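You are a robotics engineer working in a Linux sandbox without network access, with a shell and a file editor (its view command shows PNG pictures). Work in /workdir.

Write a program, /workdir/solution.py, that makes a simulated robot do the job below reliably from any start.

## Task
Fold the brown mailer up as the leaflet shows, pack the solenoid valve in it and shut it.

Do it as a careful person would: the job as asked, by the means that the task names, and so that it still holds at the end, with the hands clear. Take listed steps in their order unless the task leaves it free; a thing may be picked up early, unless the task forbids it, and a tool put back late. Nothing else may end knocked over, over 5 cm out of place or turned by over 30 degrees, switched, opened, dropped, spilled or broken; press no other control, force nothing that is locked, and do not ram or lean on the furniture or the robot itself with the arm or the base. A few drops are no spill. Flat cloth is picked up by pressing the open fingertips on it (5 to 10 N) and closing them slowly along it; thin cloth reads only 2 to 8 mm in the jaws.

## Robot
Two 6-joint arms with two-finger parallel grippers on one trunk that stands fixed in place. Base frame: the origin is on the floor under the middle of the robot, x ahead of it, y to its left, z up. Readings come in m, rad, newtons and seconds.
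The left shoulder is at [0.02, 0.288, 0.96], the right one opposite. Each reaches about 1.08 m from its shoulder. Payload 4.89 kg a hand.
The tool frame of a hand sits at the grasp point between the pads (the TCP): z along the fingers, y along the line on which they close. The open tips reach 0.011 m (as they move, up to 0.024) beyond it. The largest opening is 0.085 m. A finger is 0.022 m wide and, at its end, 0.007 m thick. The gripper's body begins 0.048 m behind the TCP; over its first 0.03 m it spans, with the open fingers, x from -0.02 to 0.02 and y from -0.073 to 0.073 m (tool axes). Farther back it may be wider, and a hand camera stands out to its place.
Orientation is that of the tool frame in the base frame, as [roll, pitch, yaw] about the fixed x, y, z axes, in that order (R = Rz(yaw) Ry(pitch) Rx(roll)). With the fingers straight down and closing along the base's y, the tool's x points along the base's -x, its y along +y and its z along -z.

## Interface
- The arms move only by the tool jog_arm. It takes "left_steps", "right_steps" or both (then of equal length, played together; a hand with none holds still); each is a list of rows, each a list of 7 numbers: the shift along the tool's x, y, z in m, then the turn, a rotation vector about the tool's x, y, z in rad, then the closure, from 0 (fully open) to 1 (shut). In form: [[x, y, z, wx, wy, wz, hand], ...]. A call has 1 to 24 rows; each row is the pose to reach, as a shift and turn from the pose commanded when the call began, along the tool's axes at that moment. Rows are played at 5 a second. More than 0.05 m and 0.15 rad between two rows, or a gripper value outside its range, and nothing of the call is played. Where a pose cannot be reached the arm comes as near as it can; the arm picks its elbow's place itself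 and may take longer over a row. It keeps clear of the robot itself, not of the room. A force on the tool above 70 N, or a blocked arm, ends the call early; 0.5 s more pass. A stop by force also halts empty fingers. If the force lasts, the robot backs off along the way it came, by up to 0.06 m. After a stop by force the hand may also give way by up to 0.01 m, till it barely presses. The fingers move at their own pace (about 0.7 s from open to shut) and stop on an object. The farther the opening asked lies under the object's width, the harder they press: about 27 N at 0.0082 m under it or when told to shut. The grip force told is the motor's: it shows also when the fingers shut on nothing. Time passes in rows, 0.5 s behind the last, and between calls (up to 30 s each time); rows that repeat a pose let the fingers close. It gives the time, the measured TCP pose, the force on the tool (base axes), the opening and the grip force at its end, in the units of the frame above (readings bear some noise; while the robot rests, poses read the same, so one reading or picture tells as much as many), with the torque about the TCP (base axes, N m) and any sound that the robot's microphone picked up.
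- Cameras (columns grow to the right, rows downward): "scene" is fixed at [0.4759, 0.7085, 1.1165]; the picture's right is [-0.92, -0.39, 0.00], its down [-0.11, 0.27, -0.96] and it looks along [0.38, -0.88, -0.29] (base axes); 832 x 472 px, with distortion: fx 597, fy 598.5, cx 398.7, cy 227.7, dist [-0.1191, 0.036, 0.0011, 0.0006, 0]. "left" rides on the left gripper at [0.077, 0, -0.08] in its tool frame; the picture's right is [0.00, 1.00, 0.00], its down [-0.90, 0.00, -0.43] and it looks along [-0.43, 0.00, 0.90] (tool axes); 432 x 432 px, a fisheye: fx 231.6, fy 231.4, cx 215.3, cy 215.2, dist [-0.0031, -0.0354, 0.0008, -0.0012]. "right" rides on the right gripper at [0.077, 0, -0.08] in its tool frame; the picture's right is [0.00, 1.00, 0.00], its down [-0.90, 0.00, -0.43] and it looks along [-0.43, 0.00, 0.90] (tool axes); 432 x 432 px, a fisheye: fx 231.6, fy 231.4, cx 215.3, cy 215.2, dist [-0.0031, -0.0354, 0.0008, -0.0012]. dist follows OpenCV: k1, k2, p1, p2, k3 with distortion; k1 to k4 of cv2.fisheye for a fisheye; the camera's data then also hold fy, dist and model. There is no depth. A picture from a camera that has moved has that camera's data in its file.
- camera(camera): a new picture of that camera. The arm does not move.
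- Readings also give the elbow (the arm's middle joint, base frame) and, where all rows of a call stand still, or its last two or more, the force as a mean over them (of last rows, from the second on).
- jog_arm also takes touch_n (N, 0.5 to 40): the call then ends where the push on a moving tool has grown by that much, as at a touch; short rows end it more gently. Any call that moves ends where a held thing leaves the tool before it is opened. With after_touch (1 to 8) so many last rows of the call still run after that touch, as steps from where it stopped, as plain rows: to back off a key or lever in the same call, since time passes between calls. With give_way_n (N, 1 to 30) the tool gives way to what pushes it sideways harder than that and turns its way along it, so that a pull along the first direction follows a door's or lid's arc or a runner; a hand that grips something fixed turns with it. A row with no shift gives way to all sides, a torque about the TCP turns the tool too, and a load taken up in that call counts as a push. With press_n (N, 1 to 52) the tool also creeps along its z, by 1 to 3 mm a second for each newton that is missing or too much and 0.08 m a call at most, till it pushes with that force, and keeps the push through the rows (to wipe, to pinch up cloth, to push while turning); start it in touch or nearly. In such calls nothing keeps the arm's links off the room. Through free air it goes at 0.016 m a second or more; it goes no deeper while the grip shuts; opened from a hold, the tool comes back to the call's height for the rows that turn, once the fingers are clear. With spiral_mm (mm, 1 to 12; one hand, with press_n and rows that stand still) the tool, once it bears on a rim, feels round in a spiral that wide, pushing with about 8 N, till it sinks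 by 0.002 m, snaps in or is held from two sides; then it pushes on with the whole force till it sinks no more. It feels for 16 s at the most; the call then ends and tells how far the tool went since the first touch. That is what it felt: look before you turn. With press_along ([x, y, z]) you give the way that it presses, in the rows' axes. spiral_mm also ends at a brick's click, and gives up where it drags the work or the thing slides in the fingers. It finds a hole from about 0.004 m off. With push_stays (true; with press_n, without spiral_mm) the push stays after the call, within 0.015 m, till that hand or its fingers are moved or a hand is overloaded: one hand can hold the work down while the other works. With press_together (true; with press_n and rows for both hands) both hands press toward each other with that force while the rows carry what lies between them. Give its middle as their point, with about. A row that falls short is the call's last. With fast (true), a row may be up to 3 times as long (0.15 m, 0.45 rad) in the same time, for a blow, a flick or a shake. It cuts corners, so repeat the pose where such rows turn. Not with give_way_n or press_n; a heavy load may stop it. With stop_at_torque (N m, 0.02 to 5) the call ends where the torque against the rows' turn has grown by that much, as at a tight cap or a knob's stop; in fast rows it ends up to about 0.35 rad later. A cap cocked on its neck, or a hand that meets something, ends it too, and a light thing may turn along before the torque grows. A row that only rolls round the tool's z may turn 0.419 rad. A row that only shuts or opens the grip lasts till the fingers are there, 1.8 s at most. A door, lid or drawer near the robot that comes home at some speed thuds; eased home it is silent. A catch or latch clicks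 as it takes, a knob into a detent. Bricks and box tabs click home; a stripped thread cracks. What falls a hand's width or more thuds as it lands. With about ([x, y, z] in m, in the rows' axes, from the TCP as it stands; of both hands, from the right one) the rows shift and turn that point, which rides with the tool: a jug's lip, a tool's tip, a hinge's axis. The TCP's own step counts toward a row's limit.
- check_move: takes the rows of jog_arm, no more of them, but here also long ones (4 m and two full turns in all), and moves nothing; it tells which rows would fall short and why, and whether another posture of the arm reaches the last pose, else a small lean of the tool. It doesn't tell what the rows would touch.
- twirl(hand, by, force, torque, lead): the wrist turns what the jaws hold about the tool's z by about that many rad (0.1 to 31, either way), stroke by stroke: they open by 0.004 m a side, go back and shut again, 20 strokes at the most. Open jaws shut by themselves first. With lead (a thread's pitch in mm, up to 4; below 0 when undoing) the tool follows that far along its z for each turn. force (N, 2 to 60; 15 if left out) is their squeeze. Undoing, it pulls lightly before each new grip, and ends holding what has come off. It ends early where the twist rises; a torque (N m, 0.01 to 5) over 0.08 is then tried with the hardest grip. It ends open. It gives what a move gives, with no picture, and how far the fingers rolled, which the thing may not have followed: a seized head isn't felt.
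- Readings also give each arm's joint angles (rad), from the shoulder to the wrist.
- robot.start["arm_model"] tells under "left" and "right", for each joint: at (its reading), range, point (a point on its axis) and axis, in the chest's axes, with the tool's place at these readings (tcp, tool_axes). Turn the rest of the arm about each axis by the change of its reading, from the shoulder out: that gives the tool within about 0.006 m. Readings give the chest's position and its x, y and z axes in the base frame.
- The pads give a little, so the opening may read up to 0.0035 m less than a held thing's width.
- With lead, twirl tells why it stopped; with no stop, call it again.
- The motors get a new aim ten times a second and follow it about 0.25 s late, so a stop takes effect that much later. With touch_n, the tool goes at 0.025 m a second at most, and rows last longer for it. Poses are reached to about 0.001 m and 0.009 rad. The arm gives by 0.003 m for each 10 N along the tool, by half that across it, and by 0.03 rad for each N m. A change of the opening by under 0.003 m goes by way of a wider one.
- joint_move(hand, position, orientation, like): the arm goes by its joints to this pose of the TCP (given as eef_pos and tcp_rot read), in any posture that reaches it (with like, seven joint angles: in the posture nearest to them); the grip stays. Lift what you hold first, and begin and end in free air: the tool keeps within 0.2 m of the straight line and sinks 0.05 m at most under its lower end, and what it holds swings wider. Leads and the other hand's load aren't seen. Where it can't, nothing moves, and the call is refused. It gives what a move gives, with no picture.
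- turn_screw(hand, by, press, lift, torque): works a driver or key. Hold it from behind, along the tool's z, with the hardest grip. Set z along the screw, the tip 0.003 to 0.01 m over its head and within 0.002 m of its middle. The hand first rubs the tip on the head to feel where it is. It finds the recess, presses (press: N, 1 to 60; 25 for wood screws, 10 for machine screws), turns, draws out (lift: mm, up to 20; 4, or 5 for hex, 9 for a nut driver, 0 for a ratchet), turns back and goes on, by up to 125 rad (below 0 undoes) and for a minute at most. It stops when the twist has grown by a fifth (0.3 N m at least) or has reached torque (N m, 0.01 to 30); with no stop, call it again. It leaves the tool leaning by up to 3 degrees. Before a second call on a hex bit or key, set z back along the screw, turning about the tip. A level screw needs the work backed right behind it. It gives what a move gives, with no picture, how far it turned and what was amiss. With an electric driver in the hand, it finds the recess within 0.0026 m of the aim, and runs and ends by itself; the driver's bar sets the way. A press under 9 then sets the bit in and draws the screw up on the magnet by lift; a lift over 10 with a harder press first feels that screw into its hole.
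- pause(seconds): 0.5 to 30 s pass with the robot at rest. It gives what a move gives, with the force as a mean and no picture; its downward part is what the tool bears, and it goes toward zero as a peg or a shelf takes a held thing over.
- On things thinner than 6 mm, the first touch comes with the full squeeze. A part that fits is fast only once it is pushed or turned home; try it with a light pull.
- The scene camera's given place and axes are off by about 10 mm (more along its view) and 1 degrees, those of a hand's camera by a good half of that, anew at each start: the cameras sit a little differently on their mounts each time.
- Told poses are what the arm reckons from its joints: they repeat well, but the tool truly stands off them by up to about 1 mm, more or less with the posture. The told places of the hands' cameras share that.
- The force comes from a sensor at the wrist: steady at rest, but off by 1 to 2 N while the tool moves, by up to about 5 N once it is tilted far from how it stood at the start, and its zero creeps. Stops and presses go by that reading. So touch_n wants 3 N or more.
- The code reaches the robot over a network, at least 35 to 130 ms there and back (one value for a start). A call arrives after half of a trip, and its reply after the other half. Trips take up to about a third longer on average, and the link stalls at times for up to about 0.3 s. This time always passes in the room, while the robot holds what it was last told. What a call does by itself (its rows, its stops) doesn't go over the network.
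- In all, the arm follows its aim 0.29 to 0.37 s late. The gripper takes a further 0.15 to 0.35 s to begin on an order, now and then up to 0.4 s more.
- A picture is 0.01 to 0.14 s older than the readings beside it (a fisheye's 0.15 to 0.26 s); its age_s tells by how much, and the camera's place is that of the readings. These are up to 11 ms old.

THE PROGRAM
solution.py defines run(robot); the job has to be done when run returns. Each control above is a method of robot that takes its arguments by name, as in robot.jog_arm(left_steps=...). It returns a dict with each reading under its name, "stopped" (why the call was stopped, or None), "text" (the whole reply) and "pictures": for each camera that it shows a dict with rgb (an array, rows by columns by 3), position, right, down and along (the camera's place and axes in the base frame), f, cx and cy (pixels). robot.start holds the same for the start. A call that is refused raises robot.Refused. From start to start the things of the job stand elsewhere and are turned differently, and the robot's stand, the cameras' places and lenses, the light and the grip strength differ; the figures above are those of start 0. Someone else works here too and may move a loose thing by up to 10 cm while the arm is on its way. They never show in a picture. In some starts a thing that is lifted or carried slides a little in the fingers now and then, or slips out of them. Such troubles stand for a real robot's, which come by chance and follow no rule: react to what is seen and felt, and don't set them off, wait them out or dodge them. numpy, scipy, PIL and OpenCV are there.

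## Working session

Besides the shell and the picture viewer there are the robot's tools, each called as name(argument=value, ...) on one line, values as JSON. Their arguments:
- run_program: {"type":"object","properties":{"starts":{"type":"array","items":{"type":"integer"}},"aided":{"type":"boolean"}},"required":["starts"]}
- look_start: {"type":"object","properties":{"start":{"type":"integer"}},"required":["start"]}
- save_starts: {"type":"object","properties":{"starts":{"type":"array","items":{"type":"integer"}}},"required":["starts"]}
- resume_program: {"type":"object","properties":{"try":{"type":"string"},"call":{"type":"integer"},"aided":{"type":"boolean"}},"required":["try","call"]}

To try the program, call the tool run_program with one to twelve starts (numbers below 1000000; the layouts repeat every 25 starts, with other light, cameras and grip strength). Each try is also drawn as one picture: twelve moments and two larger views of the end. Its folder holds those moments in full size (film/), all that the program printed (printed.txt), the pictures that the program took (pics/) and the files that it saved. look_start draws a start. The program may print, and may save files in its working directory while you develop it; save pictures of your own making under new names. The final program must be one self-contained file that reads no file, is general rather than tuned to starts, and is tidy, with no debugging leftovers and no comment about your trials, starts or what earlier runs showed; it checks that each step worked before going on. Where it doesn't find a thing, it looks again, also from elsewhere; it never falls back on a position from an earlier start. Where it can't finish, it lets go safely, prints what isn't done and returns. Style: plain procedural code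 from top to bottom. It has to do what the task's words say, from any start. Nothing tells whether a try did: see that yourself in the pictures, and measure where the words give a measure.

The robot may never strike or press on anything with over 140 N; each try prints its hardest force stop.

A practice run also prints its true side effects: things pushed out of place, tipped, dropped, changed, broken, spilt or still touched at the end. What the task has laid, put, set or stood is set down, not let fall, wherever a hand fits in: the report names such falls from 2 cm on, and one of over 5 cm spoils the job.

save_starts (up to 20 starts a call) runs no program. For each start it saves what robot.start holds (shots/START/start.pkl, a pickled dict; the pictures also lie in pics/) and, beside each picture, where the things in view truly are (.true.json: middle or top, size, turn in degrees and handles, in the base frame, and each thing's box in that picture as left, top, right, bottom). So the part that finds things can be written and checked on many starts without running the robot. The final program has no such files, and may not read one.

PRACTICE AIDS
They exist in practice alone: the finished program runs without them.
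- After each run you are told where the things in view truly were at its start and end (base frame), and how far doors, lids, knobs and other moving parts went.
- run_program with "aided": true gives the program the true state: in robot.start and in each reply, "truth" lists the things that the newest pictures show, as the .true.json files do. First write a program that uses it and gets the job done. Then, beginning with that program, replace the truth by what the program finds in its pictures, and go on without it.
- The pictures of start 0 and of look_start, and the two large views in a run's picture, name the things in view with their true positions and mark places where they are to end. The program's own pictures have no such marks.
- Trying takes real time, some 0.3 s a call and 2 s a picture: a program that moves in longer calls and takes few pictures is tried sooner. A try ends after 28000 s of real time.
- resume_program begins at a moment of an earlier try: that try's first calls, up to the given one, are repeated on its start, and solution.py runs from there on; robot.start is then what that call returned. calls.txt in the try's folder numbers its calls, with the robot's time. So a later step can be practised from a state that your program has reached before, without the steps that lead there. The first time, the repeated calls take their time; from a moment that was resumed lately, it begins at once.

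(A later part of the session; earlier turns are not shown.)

```bash
cd /workdir && cat src/a_motion.py src/b_model.py
```

```text
"""Folds the mailer, packs the solenoid valve in it and shuts it.

The blank is slid to the table's front edge, where a finger can get under its panels.
Places on it are given in mm in its own frame M: x to the right, y towards the lid, z up from the table.
A pose is a pair: the tool frame in the base frame, and the closure of the fingers.
"""
import re
from types import SimpleNamespace

import cv2
import numpy as np
from scipy.spatial.transform import Rotation

TABLE = 0.740
OPENING = 85.4
HANDS = ('left', 'right')
SIGN = {'left': -1, 'right': 1}
OTHER = {'left': 'right', 'right': 'left'}
UP = np.array([0, 0, 1.0])
BASE = np.array([[1, 0, 0, 0], [0, 1, 0, 0], [0, 0, 1, TABLE], [0, 0, 0, 1.0]])

S = SimpleNamespace()


class Failed(Exception):
    """A step cannot be finished."""


# ---------------------------------------------------------------- geometry

def unit(v):
    return np.asarray(v, float) / np.linalg.norm(v)


def rot(axis, degrees):
    return Rotation.from_rotvec(unit(axis) * np.radians(degrees)).as_matrix()


def frame(R=np.eye(3), p=(0, 0, 0)):
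    T = np.eye(4)
    T[:3, :3], T[:3, 3] = R, p
    return T


def lying(x, y, yaw):
    """The frame of a thing that lies on the table."""
    return frame(rot(UP, yaw), [x, y, TABLE])


def yaw_of(T):
    return np.degrees(np.arctan2(T[1, 0], T[0, 0]))


def wrap(degrees):
    return (degrees + 180) % 360 - 180


def to_base(M, mm):
    return np.asarray(mm, float) / 1000 @ M[:3, :3].T + M[:3, 3]


def to_local(M, points):
    return (np.asarray(points, float) - M[:3, 3]) @ M[:3, :3] * 1000


def gap(A, B):
    return np.linalg.norm(A[:3, 3] - B[:3, 3]), Rotation.from_matrix(A[:3, :3].T @ B[:3, :3]).magnitude()


def between(A, B, t):
    turn = Rotation.from_matrix(A[:3, :3].T @ B[:3, :3]).as_rotvec()
    return frame(A[:3, :3] @ Rotation.from_rotvec(turn * t).as_matrix(), A[:3, 3] + t * (B[:3, 3] - A[:3, 3]))


# ---------------------------------------------------------------- hand poses

def tip_reach(width):
    """How far (mm) the fingertips stand beyond the TCP at an opening."""
    return np.sqrt(57.5 ** 2 - (width / 2 - 5.7) ** 2) - 33


def lean(side, tilt, roll=0):
    """Tool axes of a hand that leans towards the azimuth `side`; at roll 0 its camera is on the low side."""
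    return rot(UP, side) @ rot([0, 1, 0], tilt) @ np.diag([1.0, -1, -1]) @ rot(UP, roll)


def sided(hand, side, tilt, roll=0):
    """lean() as written for the right hand, mirrored for the left."""
    return lean(side, tilt, roll) if hand == 'right' else lean(180 - side, tilt, -roll)


def tool(M, tip, axes, width=0):
    """The pose with the middle of the fingertips at `tip`."""
    return M @ frame(axes, (np.asarray(tip, float) - axes[:, 2] * tip_reach(width)) / 1000), 1 - width / OPENING


def touch(M, point, normal, axes):
    """The pose in which the shut fingertips just touch a plane."""
    x, y, z = np.abs(unit(normal) @ axes)
    return tool(M, np.asarray(point, float) + unit(normal) * (11 * x + max(7.5 * y, 13.5 * y - 10 * z)), axes)


def raised(pose, mm):
    return frame(p=UP * mm / 1000) @ pose[0], pose[1]


def drawn(pose, mm):
    return pose[0] @ frame(p=-UP * mm / 1000), pose[1]


def opened(pose, width):
    return pose[0], 1 - width / OPENING


# ---------------------------------------------------------------- moving

def measured(hand):
    return frame(Rotation.from_euler('xyz', S.last[hand + '_tcp_rot']).as_matrix(), S.last[hand + '_eef_pos'])


def opening(hand):
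    return S.last[hand + '_width'] * 1000


def tip_height(hand):
    return (to_base(measured(hand), UP * tip_reach(opening(hand)))[2] - TABLE) * 1000


def resync(hand):
    S.aim[hand] = measured(hand), S.aim[hand][1]


def interpolate(ways, step):
    """Rows that take the hands through their poses together, in steps that jog_arm accepts."""
    rows, at = [], {hand: S.aim[hand] for hand in ways}
    for i in range(max(map(len, ways.values()))):
        to = {hand: way[min(i, len(way) - 1)] for hand, way in ways.items()}
        gaps = np.array([gap(at[hand][0], to[hand][0]) for hand in ways])
        count = max(1, int(np.ceil((gaps / [step / 1000, 0.14]).max())))
        for t in np.arange(1, count + 1) / count:
            rows.append({hand: (between(at[hand][0], to[hand][0], t), at[hand][1] + t * (to[hand][1] - at[hand][1])) for hand in ways})
        at = to
    return rows


def as_step(hand, pose):
    T = np.linalg.inv(S.aim[hand][0]) @ pose[0]
    return [*T[:3, 3].tolist(), *Rotation.from_matrix(T[:3, :3]).as_rotvec().tolist(), float(np.clip(pose[1], 0, 1))]


def move(step=40, rest=0, carrying=False, **options):
    """Takes `left` and `right` through a pose or a list of poses; False where a touch or a lost load ended it."""
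    ways = {hand: options.pop(hand) for hand in HANDS if hand in options}
    rows = interpolate({hand: way if isinstance(way, list) else [way] for hand, way in ways.items()}, step)
    rows += rows[-1:] * rest
    while rows:
        call, rows = rows[:24], rows[24:]
        S.last = S.robot.jog_arm(**{hand + '_steps': [as_step(hand, row[hand]) for row in call] for hand in ways}, **options)
        note()
        S.clicks += ''.join(re.findall('heard:.*', S.last['text'])).count('click')
        S.aim.update(call[-1])
        stopped = S.last['stopped']
        if stopped or 'press_n' in options:
            for hand in ways:
                resync(hand)
        if not stopped:
            continue
        lost = 'left the tool' in stopped
        if lost and not carrying:
            rows = call[max(1, int(re.search(r'row (\d+)', stopped)[1]) - 1):] + rows
        elif lost or 'touch_n' in options:
            return False
        else:
            raise Failed('an arm was stopped: ' + stopped)
    return True


def wait(seconds):
    S.last = S.robot.pause(seconds=seconds)
    note()


def press(hand, newtons):
    """Presses straight down, and keeps doing so until the hand is moved."""
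    down = S.aim[hand][0][:3, :3].T @ -UP
    move(**{hand: S.aim[hand]}, rest=6, press_n=newtons, push_stays=True, press_along=down.tolist())


def let_go(hand, mm=25):
    """Lifts a pressing hand; the arm's give is gone then, so its aim is known again."""
    move(**{hand: raised(S.aim[hand], mm)}, rest=2)
    resync(hand)


# ---------------------------------------------------------------- shapes

def mirrored(half):
    return half + [(-x, y) for x, y in half[::-1]]


def mailer_parts():
    """name -> (parent, a point of the crease, its axis, outline when flat, thickness)"""
    parts = {'base': (None, None, None, mirrored([(93.2, -54), (93.2, 54)])),
             'front wall': ('base', (0, -54), (-1, 0, 0), mirrored([(90, -108.6), (90, -54)])),
             'back wall': ('base', (0, 54), (1, 0, 0), mirrored([(90, 54), (90, 108.5)])),
             'lid': ('back wall', (0, 108.5), (1, 0, 0), mirrored([(82, 108.5), (82, 213.5)])),
             'tuck flap': ('lid', (0, 213.5), (1, 0, 0), mirrored([(78, 213.5), (78, 242), (75.5, 251.5), (68.5, 258.7), (59, 261.3)]))}
    ear = [(90, 57.2), (135, 57.2), (139.8, 61), (139.8, 91.5), (115, 106.3), (90, 107.2)]
    sides = {'front ear': ('front wall', 90, [(x, -y) for x, y in ear]),
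             'back ear': ('back wall', 90, ear),
             'outer wall': ('base', 93.2, [(93.2, -55.3), (148.2, -55.3), (148.2, 55.3), (93.2, 55.3)]),
             'wall top': ('outer wall', 148.2, [(148.2, -51.5), (155, -51.5), (155, 51.5), (148.2, 51.5)]),
             'inner wall': ('wall top', 155, [(155, -51.5), (207.6, -48.7), (207.6, 48.7), (155, 51.5)]),
             'wing': ('lid', 82, [(82, 111.5), (92, 114.5), (102, 121.5), (111, 131.5), (120, 143.5), (128, 156), (128, 191), (82, 207)])}
    for side, s in SIGN.items():
        for name, (parent, x, outline) in sides.items():
            parent = f'{side} {parent}' if parent in sides else parent
            parts[f'{side} {name}'] = parent, (s * x, 0), (0, -s, 0), [(s * a, b) for a, b in outline]
    return {name: (*part, 3) for name, part in parts.items()}


def valve_parts():
    block = lambda x, y0, y1, thick: ('body', (0, 0), (1, 0, 0), mirrored([(x, y0), (x, y1)]), thick)
    return {'body': (None, None, None, mirrored([(17, -29.5), (17, -3)]), 27),
            'coil': block(15, -3, 25, 26), 'barbs': block(37, -20.5, -12, 6)}


def shape(parts):
    """Adds points along each part's rim (with the rim's outward direction) and over its face."""
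    model = {}
    for name, (parent, point, axis, outline, thick) in parts.items():
        corners = np.array(outline, float)
        rim, outward = [], []
        for a, b in zip(corners, np.roll(corners, -1, 0)):
            count = int(np.linalg.norm(b - a) / 4) + 1
            normal = unit([b[1] - a[1], a[0] - b[0], 0])
            rim += [[*(a + (b - a) * (i + 0.5) / count), 0] for i in range(count)]
            outward += [normal * np.sign(normal[:2] @ (a - corners.mean(0)))] * count
        model[name] = SimpleNamespace(parent=parent, point=point, axis=axis, corners=corners, thick=thick, rim=np.array(rim), outward=np.array(outward))
    return model


MAILER = shape(mailer_parts())
VALVE = shape(valve_parts())


def part_frames(model, M, fold):
    """For each part, what takes its flat coordinates (mm) to the base frame."""
    frames = {}
    for name, part in model.items():
        if part.parent is None:
            frames[name] = M @ np.diag([0.001, 0.001, 0.001, 1]) @ frame(p=UP * part.thick / 2)
        elif name in fold:
            R, p = rot(part.axis, fold[name]), np.array([*part.point, 0.0])
            frames[name] = frames[part.parent] @ frame(R, p - R @ p)
        else:
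            frames[name] = frames[part.parent]
    return frames


def placed(F, points):
    return points @ F[:3, :3].T + F[:3, 3]
```

```bash
cd /workdir && cat src/c_vision.py src/dbg.py src/aided.py
```

```text
# ---------------------------------------------------------------- seeing

TABLE_COLOUR = np.array([79, 111, 112])
UNKNOWN, TOP, FLOOR, CARD, DARK = range(5)


def as_view(hand, picture):
    """A hand camera's picture, balanced on the table's colour, with its pixels sorted into classes."""
    rgb = cv2.GaussianBlur(picture['rgb'].astype(np.float32), (0, 0), 0.7) + 1
    contrast = lambda a, b: (rgb[..., a] - rgb[..., b]) / (rgb[..., a] + rgb[..., b])
    teal = (contrast(0, 1) < -0.1) & (abs(contrast(1, 2)) < 0.08) & (rgb[..., 1] > 40)
    if teal.sum() > 2000:
        rgb *= (TABLE_COLOUR / np.median(rgb[teal], 0)).astype(np.float32)
    warm, lit = contrast(0, 2), rgb.max(2) > 25
    kind = np.zeros(warm.shape, np.uint8)
    kind[(rgb.max(2) < 70) & (np.hypot(*(np.indices(warm.shape) - 215)) < 235)] = DARK
    kind[lit & (contrast(0, 1) < -0.09) & (abs(contrast(1, 2)) < 0.08)] = TOP
    kind[lit & (warm > 0.08) & (warm < 0.19) & (rgb[..., 0] < 95)] = FLOOR
    kind[lit & ((warm > 0.22) | (warm > 0.15) & (rgb[..., 0] > 105))] = CARD
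    axes = np.column_stack([picture[key] for key in ('right', 'down', 'along')])
    return SimpleNamespace(hand=hand, told=frame(axes, picture['position']), warm=warm, kind=kind, dist=picture['dist'],
                           focal=np.array([picture['f'], picture['fy']]), centre=np.array([picture['cx'], picture['cy']]))


def camera_frame(view, mounts=None):
    mount = (mounts or S.mounts)[view.hand]
    return view.told @ frame(Rotation.from_rotvec(np.radians(mount[3:])).as_matrix(), mount[:3] / 1000)


def project(view, points, mounts=None):
    C = camera_frame(view, mounts)
    P = (points - C[:3, 3]) @ C[:3, :3]
    r = np.hypot(P[..., 0], P[..., 1]) + 1e-9
    angle = np.minimum(np.arctan2(r, P[..., 2]), 1.35)
    bent = angle * np.polyval([*view.dist[::-1], 1], angle ** 2)
    return P[..., :2] * (bent / r)[..., None] * view.focal + view.centre


def sample(image, pixels, way=cv2.INTER_NEAREST):
    return cv2.remap(image, pixels.astype(np.float32), None, way)


def table_grid(xs, ys, mm):
    """Points over the table at a height; rows run along y."""
    return np.stack(np.broadcast_arrays(xs[None, :], ys[:, None], TABLE + mm / 1000), -1)


def search(views, layers, xs, ys, yaws):
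    """Tries a template at every place and turn; a layer is (points in mm, their height, the worth of each pixel class)."""
    cell = (xs[1] - xs[0]) * 1000
    half = int(max(np.linalg.norm(points, axis=1).max() for points, _, _ in layers) / cell) + 2
    wide = [np.arange(-half, len(v) + half) * cell / 1000 + v[0] for v in (xs, ys)]
    maps = [np.float32(sum(np.array(worth)[sample(view.kind, project(view, table_grid(*wide, z)))] for view in views)) for _, z, worth in layers]
    best = -np.inf, None
    for yaw in yaws:
        score = 0
        for (points, _, _), evidence in zip(layers, maps):
            template = np.zeros((2 * half + 1,) * 2, np.float32)
            cells = np.round(points @ rot(UP, yaw)[:2, :2].T / cell).astype(int) + half
            np.add.at(template, (cells[:, 1], cells[:, 0]), 1)
            score = score + cv2.matchTemplate(evidence, template, cv2.TM_CCORR)
        row, column = np.unravel_index(score.argmax(), score.shape)
        if score[row, column] > best[0]:
            best = score[row, column], lying(xs[column], ys[row], yaw)
    return best[0] / sum(len(points) for points, _, _ in layers), best[1]


def covered(view, model, frames):
    """The pixels that a model covers."""
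    mask = np.zeros(view.kind.shape, np.uint8)
    for name, part in model.items():
        for z in np.linspace(-0.5, 0.5, 2 + part.thick // 8) * part.thick:
            cv2.fillPoly(mask, [np.int32(project(view, placed(frames[name], part.rim + z * UP)) * 16)], 1, shift=4)
    return mask


def outline_matches(view, model, frames, inside, reach):
    """Where the model's silhouette stands against the table: per part, its points, their normals and the edge found along these."""
    mask, eye = covered(view, model, frames), camera_frame(view)[:3, 3]
    offsets = np.arange(-reach - 3, reach + 3.1, 0.5)
    matches = []
    for name, part in model.items():
        F = frames[name]
        sight = placed(np.linalg.inv(F), eye) - part.rim
        rise = -np.sign(sight[:, 2] * (sight * part.outward).sum(1))[:, None] * UP
        points = part.rim + rise * part.thick / 2
        pixels, along, beyond = project(view, placed(F, np.stack([points, points + np.cross(UP, part.outward), points + part.outward + rise])))
        normals = (along - pixels)[:, ::-1] * [1, -1]
        normals *= (np.sign((normals * (beyond - pixels)).sum(1)) / (np.linalg.norm(normals, axis=1) + 1e-9))[:, None]
        line = pixels[:, None] + offsets[None, :, None] * normals[:, None]
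        warm, kind = sample(view.warm, line, cv2.INTER_LINEAR), sample(view.kind, line)
        fall = (warm[:, 4:-8] - warm[:, 8:-4]) * (np.isin(kind[:, 1:-11], inside) & (kind[:, 11:-1] == TOP))
        peak = (fall * (1 - 0.5 * abs(offsets[6:-6]) / reach)).argmax(1)
        window = np.maximum(warm[:, 5:-7] - warm[:, 7:-5], 0) ** 2 * (abs(np.arange(fall.shape[1]) - peak[:, None]) <= 3)
        found = window @ offsets[6:-6] / (window.sum(1) + 1e-12)
        keep = (fall.max(1) > 0.05) & (sample(mask, line[:, len(offsets) // 2 + 5][None])[0] == 0)
        if keep.any():
            matches.append((name, points[keep], normals[keep], (pixels + found[:, None] * normals)[keep]))
    return matches


def fit(views, model, M, fold, slack, inside=(CARD,), calibrate=False):
    """Lays a model's silhouette on the pictures; gives its frame, its folds and how many points fit in each picture.

    `slack` tells by how many degrees each fold may be off. With `calibrate` the cameras' mounts are found too.
    """
    names = list(slack)
    spread = np.array([20, 20, 8, *slack.values()] + [5, 5, 5, 0.6, 0.6, 0.6] * 2 * calibrate, float)

    def state(x):
        moved = M @ frame(rot(UP, x[2]), [x[0] / 1000, x[1] / 1000, 0])
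        return moved, {**fold, **{name: fold.get(name, 0) + x[3 + i] for i, name in enumerate(names)}}

    def errors(x):
        frames = part_frames(model, *state(x))
        mounts = dict(zip(HANDS, x[-12:].reshape(2, 6))) if calibrate else None
        return [((project(view, np.vstack([placed(frames[name], points) for name, points, _, _ in found]), mounts)
                  - np.vstack([m[3] for m in found])) * np.vstack([m[2] for m in found])).sum(1) if found else np.zeros(0)
                for view, found in zip(views, matches)]

    x = np.zeros(len(spread))
    for reach in (12, 10, 7, 5, 3, 3):
        if calibrate:
            S.mounts = dict(zip(HANDS, x[-12:].reshape(2, 6)))
        matches = [outline_matches(view, model, part_frames(model, *state(x)), inside, reach) for view in views]
        error = np.concatenate(errors(x))
        slope = np.column_stack([(np.concatenate(errors(x + 0.01 * e)) - error) / 0.01 for e in np.eye(len(x))])
        change = np.zeros(len(x))
        for _ in range(4):
            weight = 0.5 / (1 + ((error + slope @ change) / (reach / 4)) ** 2)
            change = -np.linalg.solve(slope.T * weight @ slope + np.diag(spread ** -2), slope.T * weight @ error + x / spread ** 2)
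        x = x + change
    return (*state(x), [int((abs(error) < 1).sum()) for error in errors(x)])


def face_points(part, spacing):
    low, high = part.corners.min(0), part.corners.max(0)
    grid = np.mgrid[low[0] + spacing / 2:high[0]:spacing, low[1] + spacing / 2:high[1]:spacing].reshape(2, -1).T
    return np.array([[x, y, 0] for x, y in grid if cv2.pointPolygonTest(np.float32(part.corners), (x, y), False) > 0])


def search_mailer(views, fold, xs, ys, yaws):
    frames = part_frames(MAILER, np.eye(4), fold)
    points = np.vstack([placed(frames[name], face_points(part, 5)) for name, part in MAILER.items()]) * 1000
    levels = np.round(points[:, 2] / 15)
    return search(views, [(points[levels == level, :2], points[levels == level, 2].mean(), [0, -1, -0.5, 1, 0]) for level in np.unique(levels)], xs, ys, yaws)


def table_edge(views):
    """Where along x the table's top begins, from cameras that stand over it."""
    xs, ys = np.arange(0.40, 0.85, 0.0005), np.arange(-0.35, 0.35, 0.005)
    found = []
    for view in views:
        pixels = project(view, table_grid(xs, ys, 0))
        warm, kind = sample(view.warm, pixels, cv2.INTER_LINEAR), sample(view.kind, pixels)
        fall = (warm[:, 8:-16] - warm[:, 16:-8]) * ((kind[:, :-24] == FLOOR) & (kind[:, 24:] == TOP))
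        edge = xs[12:-12][fall.argmax(1)]
        found += list(edge[(fall.max(1) > 0.1) & (edge < camera_frame(view)[0, 3] - 0.01)])
    return np.median(found) if len(found) > 30 else None


import pickle
SHORT = {'front wall': 'F', 'back wall': 'B', 'lid': 'lid', 'tuck flap': 'tuck', 'left front ear': 'LFe', 'right front ear': 'RFe', 'left back ear': 'LBe', 'right back ear': 'RBe',
         'left outer wall': 'Lo', 'left wall top': 'Lt', 'left inner wall': 'Li', 'right outer wall': 'Ro', 'right wall top': 'Rt', 'right inner wall': 'Ri', 'left lid wing': 'Lw', 'right lid wing': 'Rw'}
D = SimpleNamespace(calls=0, truth={}, records=[])


def log(*a):
    with open('log.txt', 'a') as f:
        print(*a, file=f)


def take_truth(r):
    for t in r.get('truth', []):
        D.truth[t['name']] = t


def note():
    D.calls += 1
    D.truth = {}
    take_truth(S.last)
    extra = [l for l in S.last['text'].split('\n') if not l.startswith(('clock', 'chest', 'left_', 'right_', 'left joints', 'right joints'))]
    if extra:
        log('   !', D.calls, [e[:110] for e in extra])


def true_frame():
    t = D.truth
    m = t['brown mailer']
    yaw = np.radians(m['yaw'])
    c = np.array(m['centre'])
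    num = 0j
    for name, p in {'left outer wall': -93.2, 'right outer wall': 93.2, 'front wall': -54j, 'back wall': 54j}.items():
        if 'brown mailer ' + name in t:
            d = np.array(t['brown mailer ' + name]['pivot']) - c
            num += complex(d[0], d[1]) * np.conj(p)
    if num != 0:
        yaw += 0.5 * np.angle(num * np.exp(-1j * yaw))
    return lying(c[0], c[1], np.degrees(yaw))


def show(label, M=None):
    t = D.truth
    s = f"[{D.calls} {S.last.get('clock', 0):.0f}s] {label}:"
    if 'brown mailer' in t:
        m = t['brown mailer']
        s += f" box {m['centre']} y{m['yaw']:.0f}" + (f" t{m['tilt']}" if m['tilt'] else '')
    s += ' ' + ' '.join(f"{k}={t['brown mailer ' + n]['now']:.0f}" for n, k in SHORT.items() if 'brown mailer ' + n in t and abs(t['brown mailer ' + n]['now']) > 2.5)
    if M is not None:
        for h in HANDS:
            tip = to_local(M, to_base(measured(h), UP * tip_reach(opening(h))))
            F = M[:3, :3].T @ np.array(S.last.get(h + '_mean force', S.last[h + '_ft_force']))
            if tip[2] < 155:
                s += ' | %s %.0f,%.0f,%.1f F%.0f,%.0f,%.0f w%.0f' % (h[0], *tip, *F, opening(h))
    log(s)


def snap(label, hands=HANDS):
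    pics = {}
    D.truth = {}
    for h in hands:
        r = S.robot.camera(camera=h)
        D.calls += 1
        take_truth(r)
        pics[h] = dict(r['pictures'][h], tool=measured(h))
    D.records.append(dict(label=label, pics=pics, truth=dict(D.truth), edge=getattr(S, 'edge', None)))
    pickle.dump(D.records, open('records.pkl', 'wb'))
    return pics


def see_valve(hands, V=None):
    snap('valve', hands)
    v = D.truth.get('solenoid valve')
    return v and lying(v['centre'][0], v['centre'][1], v['yaw'])


def survey(M, label):
    move(**{h: lookout(M, h) for h in HANDS}, rest=1)
    snap(label + '/a')
    move(**{h: tool(M, [SIGN[h] * 165, 10, 190], sided(h, 0, 28, 0)) for h in HANDS}, rest=1)
    snap(label + '/b')
    M = true_frame()
    show(label)
    move(**{h: lookout(M, h) for h in HANDS})
    return M


def overview(x, y, height, turn=0, apart=140, tilt=0):
    F = lying(min(x, 0.76), np.clip(y, -0.1, 0.1), -90)
    move(**{h: tool(F, [SIGN[h] * apart, 0, height], lean(-90 + turn, tilt)) for h in HANDS}, rest=1)


def run(robot):
    S.robot, S.last, S.clicks = robot, robot.start, 0
    S.aim = {h: (measured(h), 1 - opening(h) / OPENING) for h in HANDS}
    take_truth(robot.start)
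    M = true_frame()
    key = tuple(np.round(M[:2, 3], 3).tolist())
    S.edge = EDGES[min(EDGES, key=lambda k: np.hypot(k[0] - key[0], k[1] - key[1]))]
    c = to_base(M, MIDDLE)
    for height, turn, apart, tilt in ((70, 0, 110, 20), (170, -75, 140, 0), (170, 75, 140, 0), (270, 0, 140, 0)):
        overview(c[0], c[1], height, turn, apart, tilt)
        snap('cal')
    M = true_frame()
    V = see_valve(['right'])
    goal = lying(S.edge + 0.030, 0, -90)
    show('start')
    grip = pick_valve(V, 'right')
    if grip:
        G = lying(S.edge + 0.14, -0.37, -90)
        put_valve('right', [valve_hand(G, grip[1], 0, 15, 0)], G, grip[1], 0)
    for k in range(8):
        c = to_base(M, MIDDLE)
        overview(c[0], c[1], 230)
        snap('slide')
        M = true_frame()
        show('slide')
        if abs(M[0, 3] - goal[0, 3]) < 0.003 and abs(M[1, 3]) < 0.015 and abs(wrap(yaw_of(M) + 90)) < 1.6:
            break
        stroke(M, *next_stroke(M, goal))
    M = survey(M, 'flat')
    fold_back_wall(M)
    M = survey(M, 'back')
    fold_front_wall(M)
    M = survey(M, 'front')
    for h in HANDS:
        fold_ears(M, h)
        M = survey(M, h + ' ears')
    for h in HANDS:
        raise_side(M, h)
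        M = survey(M, h + ' side')
    for h in HANDS:
        roll_side(M, h, h == 'left')
        M = survey(M, h + ' roll')
    push_back(M, 1000 * (S.edge + 0.065 - M[0, 3]))
    M = survey(M, 'tray')
    move(right=tool(lying(S.edge + 0.14, -0.37, -90), [0, 0, 165], lean(-90, 0), 62))
    G, pitch, middle = pick_valve(see_valve(['right']), 'right')
    B = M @ frame(p=[0, (2 - middle[1]) / 1000, 0])
    put_valve('right', [valve_hand(B @ frame(p=[x, 0, 0]), pitch, 0, z, 0) for x, z in ((0.22, 15), (0.17, 68), (0, 68))], B, pitch, 3)
    M = survey(M, 'valve')
    for h in HANDS:
        fold_wing(M, h)
        M = survey(M, h + ' wing')
    crease_flap(M)
    M = survey(M, 'flap')
    shut_lid(M)
    M = survey(M, 'shut')
    wait(30)
    show('end')
```

```bash
cd /workdir && cat src/d_steps.py
```

```text
# ---------------------------------------------------------------- sliding the blank

FOLLOW = 0.69
MIDDLE = [0, 45, 0]


def sliders(middle, angle, height):
    """Both hands' poses over the blank, 160 mm apart."""
    F = lying(middle[0], middle[1], -90)
    return {hand: touch(F, rot(UP, angle) @ [SIGN[hand] * 80, 0, height], UP, sided(hand, 0, 12, 90)) for hand in HANDS}


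def next_stroke(M, goal):
    """The shift and turn of the blank's middle for one stroke; long turns are made farther from the edge."""
    turn = wrap(yaw_of(goal) - yaw_of(M))
    shift = to_base(goal, MIDDLE) + [0.035 * (abs(turn) > 50), 0, 0] - to_base(M, MIDDLE)
    return shift * min(1, 0.12 / max(np.linalg.norm(shift), 1e-6)), np.clip(turn, -55, 55)


def stroke(M, shift, turn):
    """Two fingertips press on the blank and drag it; it follows only a part of their way."""
    start = to_base(M, MIDDLE) - shift * (1 / FOLLOW - 1) / 2
    path = [sliders(start + t * shift / FOLLOW, (t - 0.5) * turn / FOLLOW, 4) for t in np.linspace(0, 1, 9)]
    move(**{hand: [raised(path[0][hand], 70), raised(path[0][hand], 12), path[0][hand]] for hand in HANDS})
    move(**path[0], rest=3, press_n=6)
    sunk = {hand: S.aim[hand][0] @ np.linalg.inv(path[0][hand][0]) for hand in HANDS}
    move(**{hand: [(frame(p=UP * (S.aim[hand][0] - path[0][hand][0])[2, 3]) @ row[hand][0], 1) for row in path[1:]] for hand in HANDS}, press_n=6)
    show('dragged', M)
    move(**{hand: raised(S.aim[hand], 50) for hand in HANDS}, rest=2)
    for hand in HANDS:
        resync(hand)


# ---------------------------------------------------------------- walls and ears

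def lookout(M, hand):
    return tool(M, [SIGN[hand] * 175, -30, 165], sided(hand, -30, 25, 60))


def hold_base(M, hand, y):
    """The way of a hand that comes to hold the base down."""
    return [touch(M, [SIGN[hand] * x, v, z], UP, sided(hand, -20, 30, 70)) for x, v, z in ((70, -10, 110), (35, y, 45), (35, y, 6))]


def lid_lifter(M, angle):
    """The left fingertips behind the back wall and lid; they work their way in as these rise."""
    a = np.radians(angle)
    keys = [0, 40, 75, 90, 100, 110, 120, 140]
    x, out, behind, side, tilt = (np.interp(angle, keys, values) for values in (
        [-66, -55, -55, -55, -55, -60, -66, -66], [174, 174, 170, 165, 125, 80, 46, 44], [26, 24, 16, 10, 10, 11, 12, 11],
        [172, 175, 172, 150, 150, 150, 155, 165], [60, 60, 60, 58, 55, 48, 42, 35]))
    y, z = 54 + out * np.cos(a) + behind * np.sin(a), 1.5 + out * np.sin(a) - behind * np.cos(a)
    return tool(M, [x, y, max(z, 13)], lean(side, tilt, 180))


def fold_back_wall(M):
    """Pressing the overhanging front down tips the lid up, so that a finger gets under the tuck flap."""
    from_front = lambda y, z: touch(M, [0, y, z], UP, lean(-90, 60))
    beside = lambda z: tool(M, [-110, 228, z], lean(172, 60, 180))
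    move(left=[tool(M, [-160, 100, 110], lean(180, 30, -120)), beside(45), beside(16)], right=[from_front(-80, 80), from_front(-80, 30), from_front(-80, 5)])
    move(right=from_front(-80, -13), step=5)
    show('seesaw', M)
    move(left=lid_lifter(M, 0))
    move(right=[from_front(-80, 25), from_front(10, 25), from_front(10, 5)], step=20)
    show('under', M)
    press('right', 25)
    move(left=[lid_lifter(M, a) for a in (*range(20, 80, 10), *range(80, 146, 5))])
    wait(4)
    show('back', M)
    move(left=[tool(M, [-70, 50, 56], lean(165, 45, 180)), tool(M, [-90, 85, 52], lean(165, 55, 180)), tool(M, [-170, 100, 70], lean(180, 55, 180))], step=20)
    let_go('right')
    move(left=[tool(M, [-200, 40, 110], lean(180, 40, -130)), lookout(M, 'left')], right=[from_front(-30, 60), lookout(M, 'right')])


def front_lifter(M, angle):
    a = np.radians(angle)
    out, behind = (np.interp(angle, [0, 40, 100, 140], values) for values in ([36, 38, 42, 42], [23, 13, 9, 2]))
    return tool(M, [-40, -54 - out * np.cos(a) - behind * np.sin(a), 1.5 + out * np.sin(a) - behind * np.cos(a)], lean(-90, 50))


def fold_front_wall(M):
    move(left=[tool(M, [-120, -135, 70], lean(-90, 50)), tool(M, [-40, -135, -25], lean(-90, 50))], right=hold_base(M, 'right', 18))
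    press('right', 30)
    move(left=[front_lifter(M, a) for a in (-3, *range(10, 140, 10), 141)])
    wait(4)
    show('front', M)
    move(left=[front_lifter(M, a) for a in range(130, 59, -10)] + [tool(M, [-100, -110, 50], lean(-90, 50))])
    leave_base(M, 'right')


def leave_base(M, holder):
    let_go(holder, 40)
    worker = OTHER[holder]
    move(**{holder: [hold_base(M, holder, 0)[0], lookout(M, holder)], worker: [raised(S.aim[worker], 60), lookout(M, worker)]})


def ear_pusher(M, hand, back, angle, clear=0):
    """The fingertips on the outside of an ear that is folded by `angle`."""
    s, t = SIGN[hand], 1 if back else -1
    wall, a = np.radians([78, angle])
    up, inward, out = np.array([0, t * np.cos(wall), np.sin(wall)]), np.array([0, -t * np.sin(wall), np.cos(wall)]), np.array([s, 0, 0])
    normal = out * np.sin(a) - inward * np.cos(a)
    point = np.array([s * 90, t * 54, 1.5]) + up * 18 + (out * np.cos(a) + inward * np.sin(a)) * 33 + normal * (1.5 + clear)
    side, tilt = (np.interp(angle, [0, 60, 110, 155], values) for values in (
        ([15, 0, -40, -70], [45, 42, 30, 22]) if back else ([-50, -20, 0, 20], [25, 22, 18, 10])))
    return touch(M, point, normal, sided(hand, side, tilt, 90 + side))


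def fold_ears(M, hand):
    """Card springs back by more than a third, so each ear is folded far over and held there."""
    holder = OTHER[hand]
    move(**{holder: hold_base(M, holder, 5), hand: tool(M, [SIGN[hand] * 200, 0, 90], sided(hand, 0, 30, 90))})
    press(holder, 25)
    for back in (True, False):
        start = ear_pusher(M, hand, back, 0, 12)
        move(**{hand: [drawn(start, 70), start] + [ear_pusher(M, hand, back, a) for a in (*range(0, 160, 15), 162)]})
        wait(4)
        show('ear', M)
        move(**{hand: [ear_pusher(M, hand, back, a) for a in range(140, 79, -15)] + [drawn(ear_pusher(M, hand, back, 80), 70)]})
    leave_base(M, holder)


def side_lifter(M, hand, angle, edge):
    """The fingertips under a side flap, where it overhangs the table's edge at y = `edge`."""
    a = np.radians(angle)
    behind = np.interp(angle, [0, 45, 90], [23, 22, 16])
    x, z = 93.2 + 45 * np.cos(a) + behind * np.sin(a), 1.5 + 45 * np.sin(a) - behind * np.cos(a)
    y = np.interp(angle, [20, 60], [min(-44, edge - 13), -35])
    return tool(M, [SIGN[hand] * x, y, z], sided(hand, np.interp(angle, [0, 90], [-90, -70]), 55))


def raise_side(M, hand):
    holder = OTHER[hand]
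    x = SIGN[hand] * 138
    edge = (S.edge - to_base(M, [x, 0, 0])[0]) * 1000
    at = lambda angle: side_lifter(M, hand, angle, edge)
    move(**{holder: hold_base(M, holder, 5), hand: [tool(M, [x, -90, z], lean(-90, 55)) for z in (60, -28)]})
    press(holder, 25)
    move(**{hand: [raised(at(0), -6)] + [at(a) for a in range(0, 91, 10)]})
    wait(4)
    show('side', M)
    move(**{hand: [at(a) for a in range(80, 39, -10)] + [drawn(at(40), 60)]})
    leave_base(M, holder)


# ---------------------------------------------------------------- rolling the side walls in

ROLL = [(190, 62, 60), (163, 70, 60), (148, 84, 55), (128, 94, 50), (107, 96, 45), (90, 94, 40), (74, 88, 35), (60, 78, 30), (50, 64, 25), (48, 50, 15)]


def roller(M, hand, x, z, tilt, width=48):
    """Jaws astride a side wall, the inner fingertip at (x, z)."""
    s, a = SIGN[hand], np.radians(tilt)
    tip = [s * (x + np.cos(a) * width / 2), 0, z - np.sin(a) * width / 2]
    return tool(M, tip, rot([1, 0, 0], 8) @ sided(hand, 0, tilt, 90), width)


def on_roof(M, hand, z):
    return touch(M, [SIGN[hand] * 83, 0, z], UP, rot([1, 0, 0], 8) @ sided(hand, 0, 10, 90))


def hold_ears(M, hand):
    """Pushing both ears of one side down stands the front and back wall upright."""
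    at = lambda z, width: tool(M, [SIGN[hand] * 90, 0, z], sided(hand, 0, 0), width)
    move(**{hand: [at(110, 42), at(62, 42)]}, rest=1)
    for z, width in ((54, 42), (50, 32), (46, 22), (43, 12)):
        move(**{hand: at(z, width)}, rest=1)
    press(hand, 20)
    show('ears held', M)


def ease_ears(hand):
    """Lets the walls back by a few degrees, or their corners would get under the side wall's top."""
    goal = tip_height(hand) + 3.2
    for _ in range(4):
        if tip_height(hand) < goal - 0.5:
            move(**{hand: raised(S.aim[hand], goal - tip_height(hand))}, rest=2)


def roll_side(M, hand, first):
    """Rolls a side over its ears, squeezes the inner wall upright and presses its tabs into their slots."""
    holder = OTHER[hand]
    if first:
        hold_ears(M, holder)
    else:
        move(**{holder: [on_roof(M, holder, 110), on_roof(M, holder, 59)]})
        press(holder, 25)
    move(**{hand: [tool(M, [SIGN[hand] * 220, -30, 100], sided(hand, -10, 55, 80), 48), roller(M, hand, *ROLL[0])]})
    move(**{hand: [roller(M, hand, *key) for key in ROLL[1:]]}, step=10)
    if first:
        ease_ears(holder)
    show('eased', M)
    move(**{hand: [roller(M, hand, 49, 36, 5), roller(M, hand, 50, 22, 0, 46)]}, step=10)
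    show('rolled', M)
    move(**{hand: [roller(M, hand, 96 - width, 21, 0, width) for width in (38, 30, 22, 15)] + [roller(M, hand, 90, 21, 0, 0)]}, rest=3)
    show('squeezed', M)
    move(**{hand: [roller(M, hand, 75, 21, 0, 30)] * 3 + [roller(M, hand, 75, 70, 0, 30), on_roof(M, hand, 70)]}, rest=3)
    move(**{hand: on_roof(M, hand, 60)})
    press(hand, 20)
    show('roof', M)
    let_go(hand)
    let_go(holder, 40)
    move(**{h: [raised(S.aim[h], 40), lookout(M, h)] for h in HANDS})


def push_back(M, mm):
    """Pushes the box away from the table's edge, with open fingers on its front wall."""
    at = lambda y, z: tool(M, [0, y - 11, z], lean(-90, 0), 76)
    move(right=[at(-80, 120), at(-65, 25)])
    move(right=at(-55.5 + mm, 25), step=10)
    move(right=[at(-70 + mm, 25), at(-70 + mm, 120), lookout(M, 'right')])


# ---------------------------------------------------------------- the valve

def valve_grip(V, hand):
    """The grip across the coil, as (frame of the fingertips, lean towards the camera, lean across it).

    The camera is turned towards the robot and away from the box; far out, the hand leans back to reach.
    """
    coil = to_base(V, [0, 11, 0])
    G = lying(coil[0], coil[1], yaw_of(V))
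    if G[:2, 1] @ [1, 0.6 * SIGN[hand]] < 0:
        G = G @ frame(rot(UP, 180))
    shoulder = to_local(G, [0.06, -0.42 * SIGN[hand], TABLE])
    need = np.degrees(np.arcsin(np.clip((np.linalg.norm(shoulder) - 890) / 260, 0, 0.45)))
    return G, max(12, -need * unit(shoulder)[1]), need * unit(shoulder)[0]


def valve_hand(G, pitch, skew, z, width):
    """At z = 0 the fingertips are beside the coil of a valve that lies on the table."""
    tip = [0, 0, z + 6 + 30 * abs(np.sin(np.radians(skew)))]
    return opened(tool(G, tip, rot([0, 1, 0], skew) @ lean(-90, pitch), 30), width)


def pick_valve(V, hand):
    """Grips the valve after a last look from close by; gives the grip and where the valve's middle is in it, or None."""
    for _ in range(4):
        G, pitch, skew = valve_grip(V, hand)
        over = valve_hand(G, pitch, skew, 35, 62)
        move(**{hand: [raised(over, 60), over]}, rest=2)
        V, before = see_valve([hand], V), V
        if V is None:
            return None
        if gap(V, before)[0] < 0.012 and gap(V, before)[1] < 0.2:
            break
        move(**{hand: raised(over, 60)})
    G, pitch, skew = valve_grip(V, hand)
    move(**{hand: [valve_hand(G, pitch, skew, z, 62) for z in (30, 0)]}, rest=1)
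    move(**{hand: opened(S.aim[hand], 0)}, rest=4, carrying=True)
    show('gripped', V)
    if 24 < opening(hand) < 36 and move(**{hand: valve_hand(G, pitch, skew, 15, 0)}, carrying=True):
        return G, pitch, to_local(G, V[:3, 3])
    return None


def put_valve(hand, way, G, pitch, floor):
    """Carries the valve along `way` and sets it down at G; False if it slipped out."""
    at = lambda z, width=0: valve_hand(G, pitch, 0, floor + z, width)
    if not move(**{hand: way + [at(12)]}, step=25, carrying=True) or opening(hand) < 24:
        return False
    move(**{hand: at(-3)}, touch_n=4, carrying=True)
    show('set down', G)
    move(**{hand: opened(S.aim[hand], 50)}, rest=3)
    resync(hand)
    move(**{hand: at(95, 50)})
    return True


# ---------------------------------------------------------------- the lid

def wing_pusher(M, hand, angle, clear=0):
    s, a = SIGN[hand], np.radians(angle)
    normal = np.array([s * np.sin(a), np.cos(a), 0])
    point = np.array([s * (82 + 33 * np.cos(a)), 56 - 33 * np.sin(a), 116]) + normal * (1.5 + clear)
    side = np.interp(angle, [0, 60, 110, 155], [20, 0, -40, -65])
    return touch(M, point, normal, sided(hand, side, 45, 90 + side))


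def fold_wing(M, hand):
    """One hand pinches the upright lid while the other folds a wing far over."""
    holder = OTHER[hand]
    pinch = lambda z, width: tool(M, [SIGN[holder] * 35, 56, z], sided(holder, 0, 25), width)
    start = wing_pusher(M, hand, 0, 12)
    move(**{holder: [raised(lookout(M, holder), 70), pinch(235, 40), pinch(148, 40)],
            hand: [tool(M, [SIGN[hand] * 190, 30, 175], sided(hand, 0, 35, 90)), drawn(start, 70), start]})
    move(**{holder: pinch(148, 0)}, rest=3)
    show('pinched', M)
    move(**{hand: [wing_pusher(M, hand, a) for a in (*range(0, 160, 15), 166)]})
    wait(4)
    show('wing', M)
    move(**{hand: [wing_pusher(M, hand, a) for a in range(150, 79, -15)] + [drawn(wing_pusher(M, hand, 80), 70)]})
    move(**{holder: [pinch(148, 40)] * 3 + [pinch(235, 40), raised(lookout(M, holder), 70), lookout(M, holder)], hand: lookout(M, hand)})


def heading(angle):
    """The direction that leans by `angle` from upright towards the front."""
    return rot([1, 0, 0], angle) @ UP


def on_flap(lid, flap, along, off=0):
    return np.array([0, 55, 56]) + 105 * heading(lid) + along * heading(lid + flap) + off * heading(lid + flap - 90)


def astride(tilt):
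    return rot([1, 0, 0], tilt) @ lean(0, 0)


def backstop(M, y):
    return touch(M, [0, y, 43], [0, 1, 0], lean(160, 45, -70))


def crease_flap(M):
    """The right hand pinches the tuck flap, bends it in and then bends the lid forward with it."""
    pinch = lambda lid, flap, width=0, along=10: tool(M, on_flap(lid, flap, along), astride(lid + flap), width)
    brace = lambda z: touch(M, [-89, -25, z], UP, lean(180, 25, -90))
    move(right=[raised(lookout(M, 'right'), 70), pinch(0, 0, 30, 70), pinch(0, 0, 30)], left=[brace(120), brace(90), brace(59)])
    press('left', 20)
    move(right=pinch(0, 0), rest=3)
    show('flap pinched', M)
    move(right=[pinch(*key) for key in ((-3, 10), (-8, 25), (-10, 45), (-10, 60), (-10, 80), (-10, 101))])
    wait(2)
    show('flap', M)
    move(right=pinch(3, 88), step=20)
    let_go('left', 20)
    move(left=lookout(M, 'left'))
    move(right=[pinch(*key) for key in ((15, 76), (30, 61), (40, 52), (48, 45))], step=20)
    wait(2)
    move(right=[pinch(35, 55), pinch(25, 56)], step=20)
    move(right=[pinch(25, 56, 30)] * 3 + [pinch(25, 56, 30, 75), lookout(M, 'right')])


def shut_lid(M):
    """With the left hand behind the box, the right straddles the lid's corner: one finger bends the flap in, the other lowers the lid."""
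    at = lambda point, tilt: tool(M, point + heading(tilt - 90) * 22, astride(tilt), 44)
    tuck = [at(on_flap(lid, flap, 35, 1.5), tilt) for lid, flap, tilt in (
        (24, 57, 8), (36, 68, 8), (45, 85, 8), (50, 102, 10), (54, 112, 18), (60, 112, 24), (65, 110, 28))]
    home = [at([0, y, z], tilt) for y, z, tilt in ((-49, 66, 21), (-54, 65, 14), (-56, 65, 7), (-58, 64, 0), (-58, 58, 0))]
    move(left=[tool(M, [-140, 90, 90], lean(160, 45, -70)), backstop(M, 80), backstop(M, 62)], right=[raised(lookout(M, 'right'), 50), raised(tuck[0], 50), raised(tuck[0], 15)])
    move(left=backstop(M, 50), step=5)
    move(right=tuck, step=6)
    show('tucked', M)
    move(right=home, step=4)
    press('right', 12)
    wait(5)
    show('shut', M)
    let_go('right', 40)
    move(left=[backstop(M, 80), raised(backstop(M, 80), 80), lookout(M, 'left')], right=lookout(M, 'right'))
```

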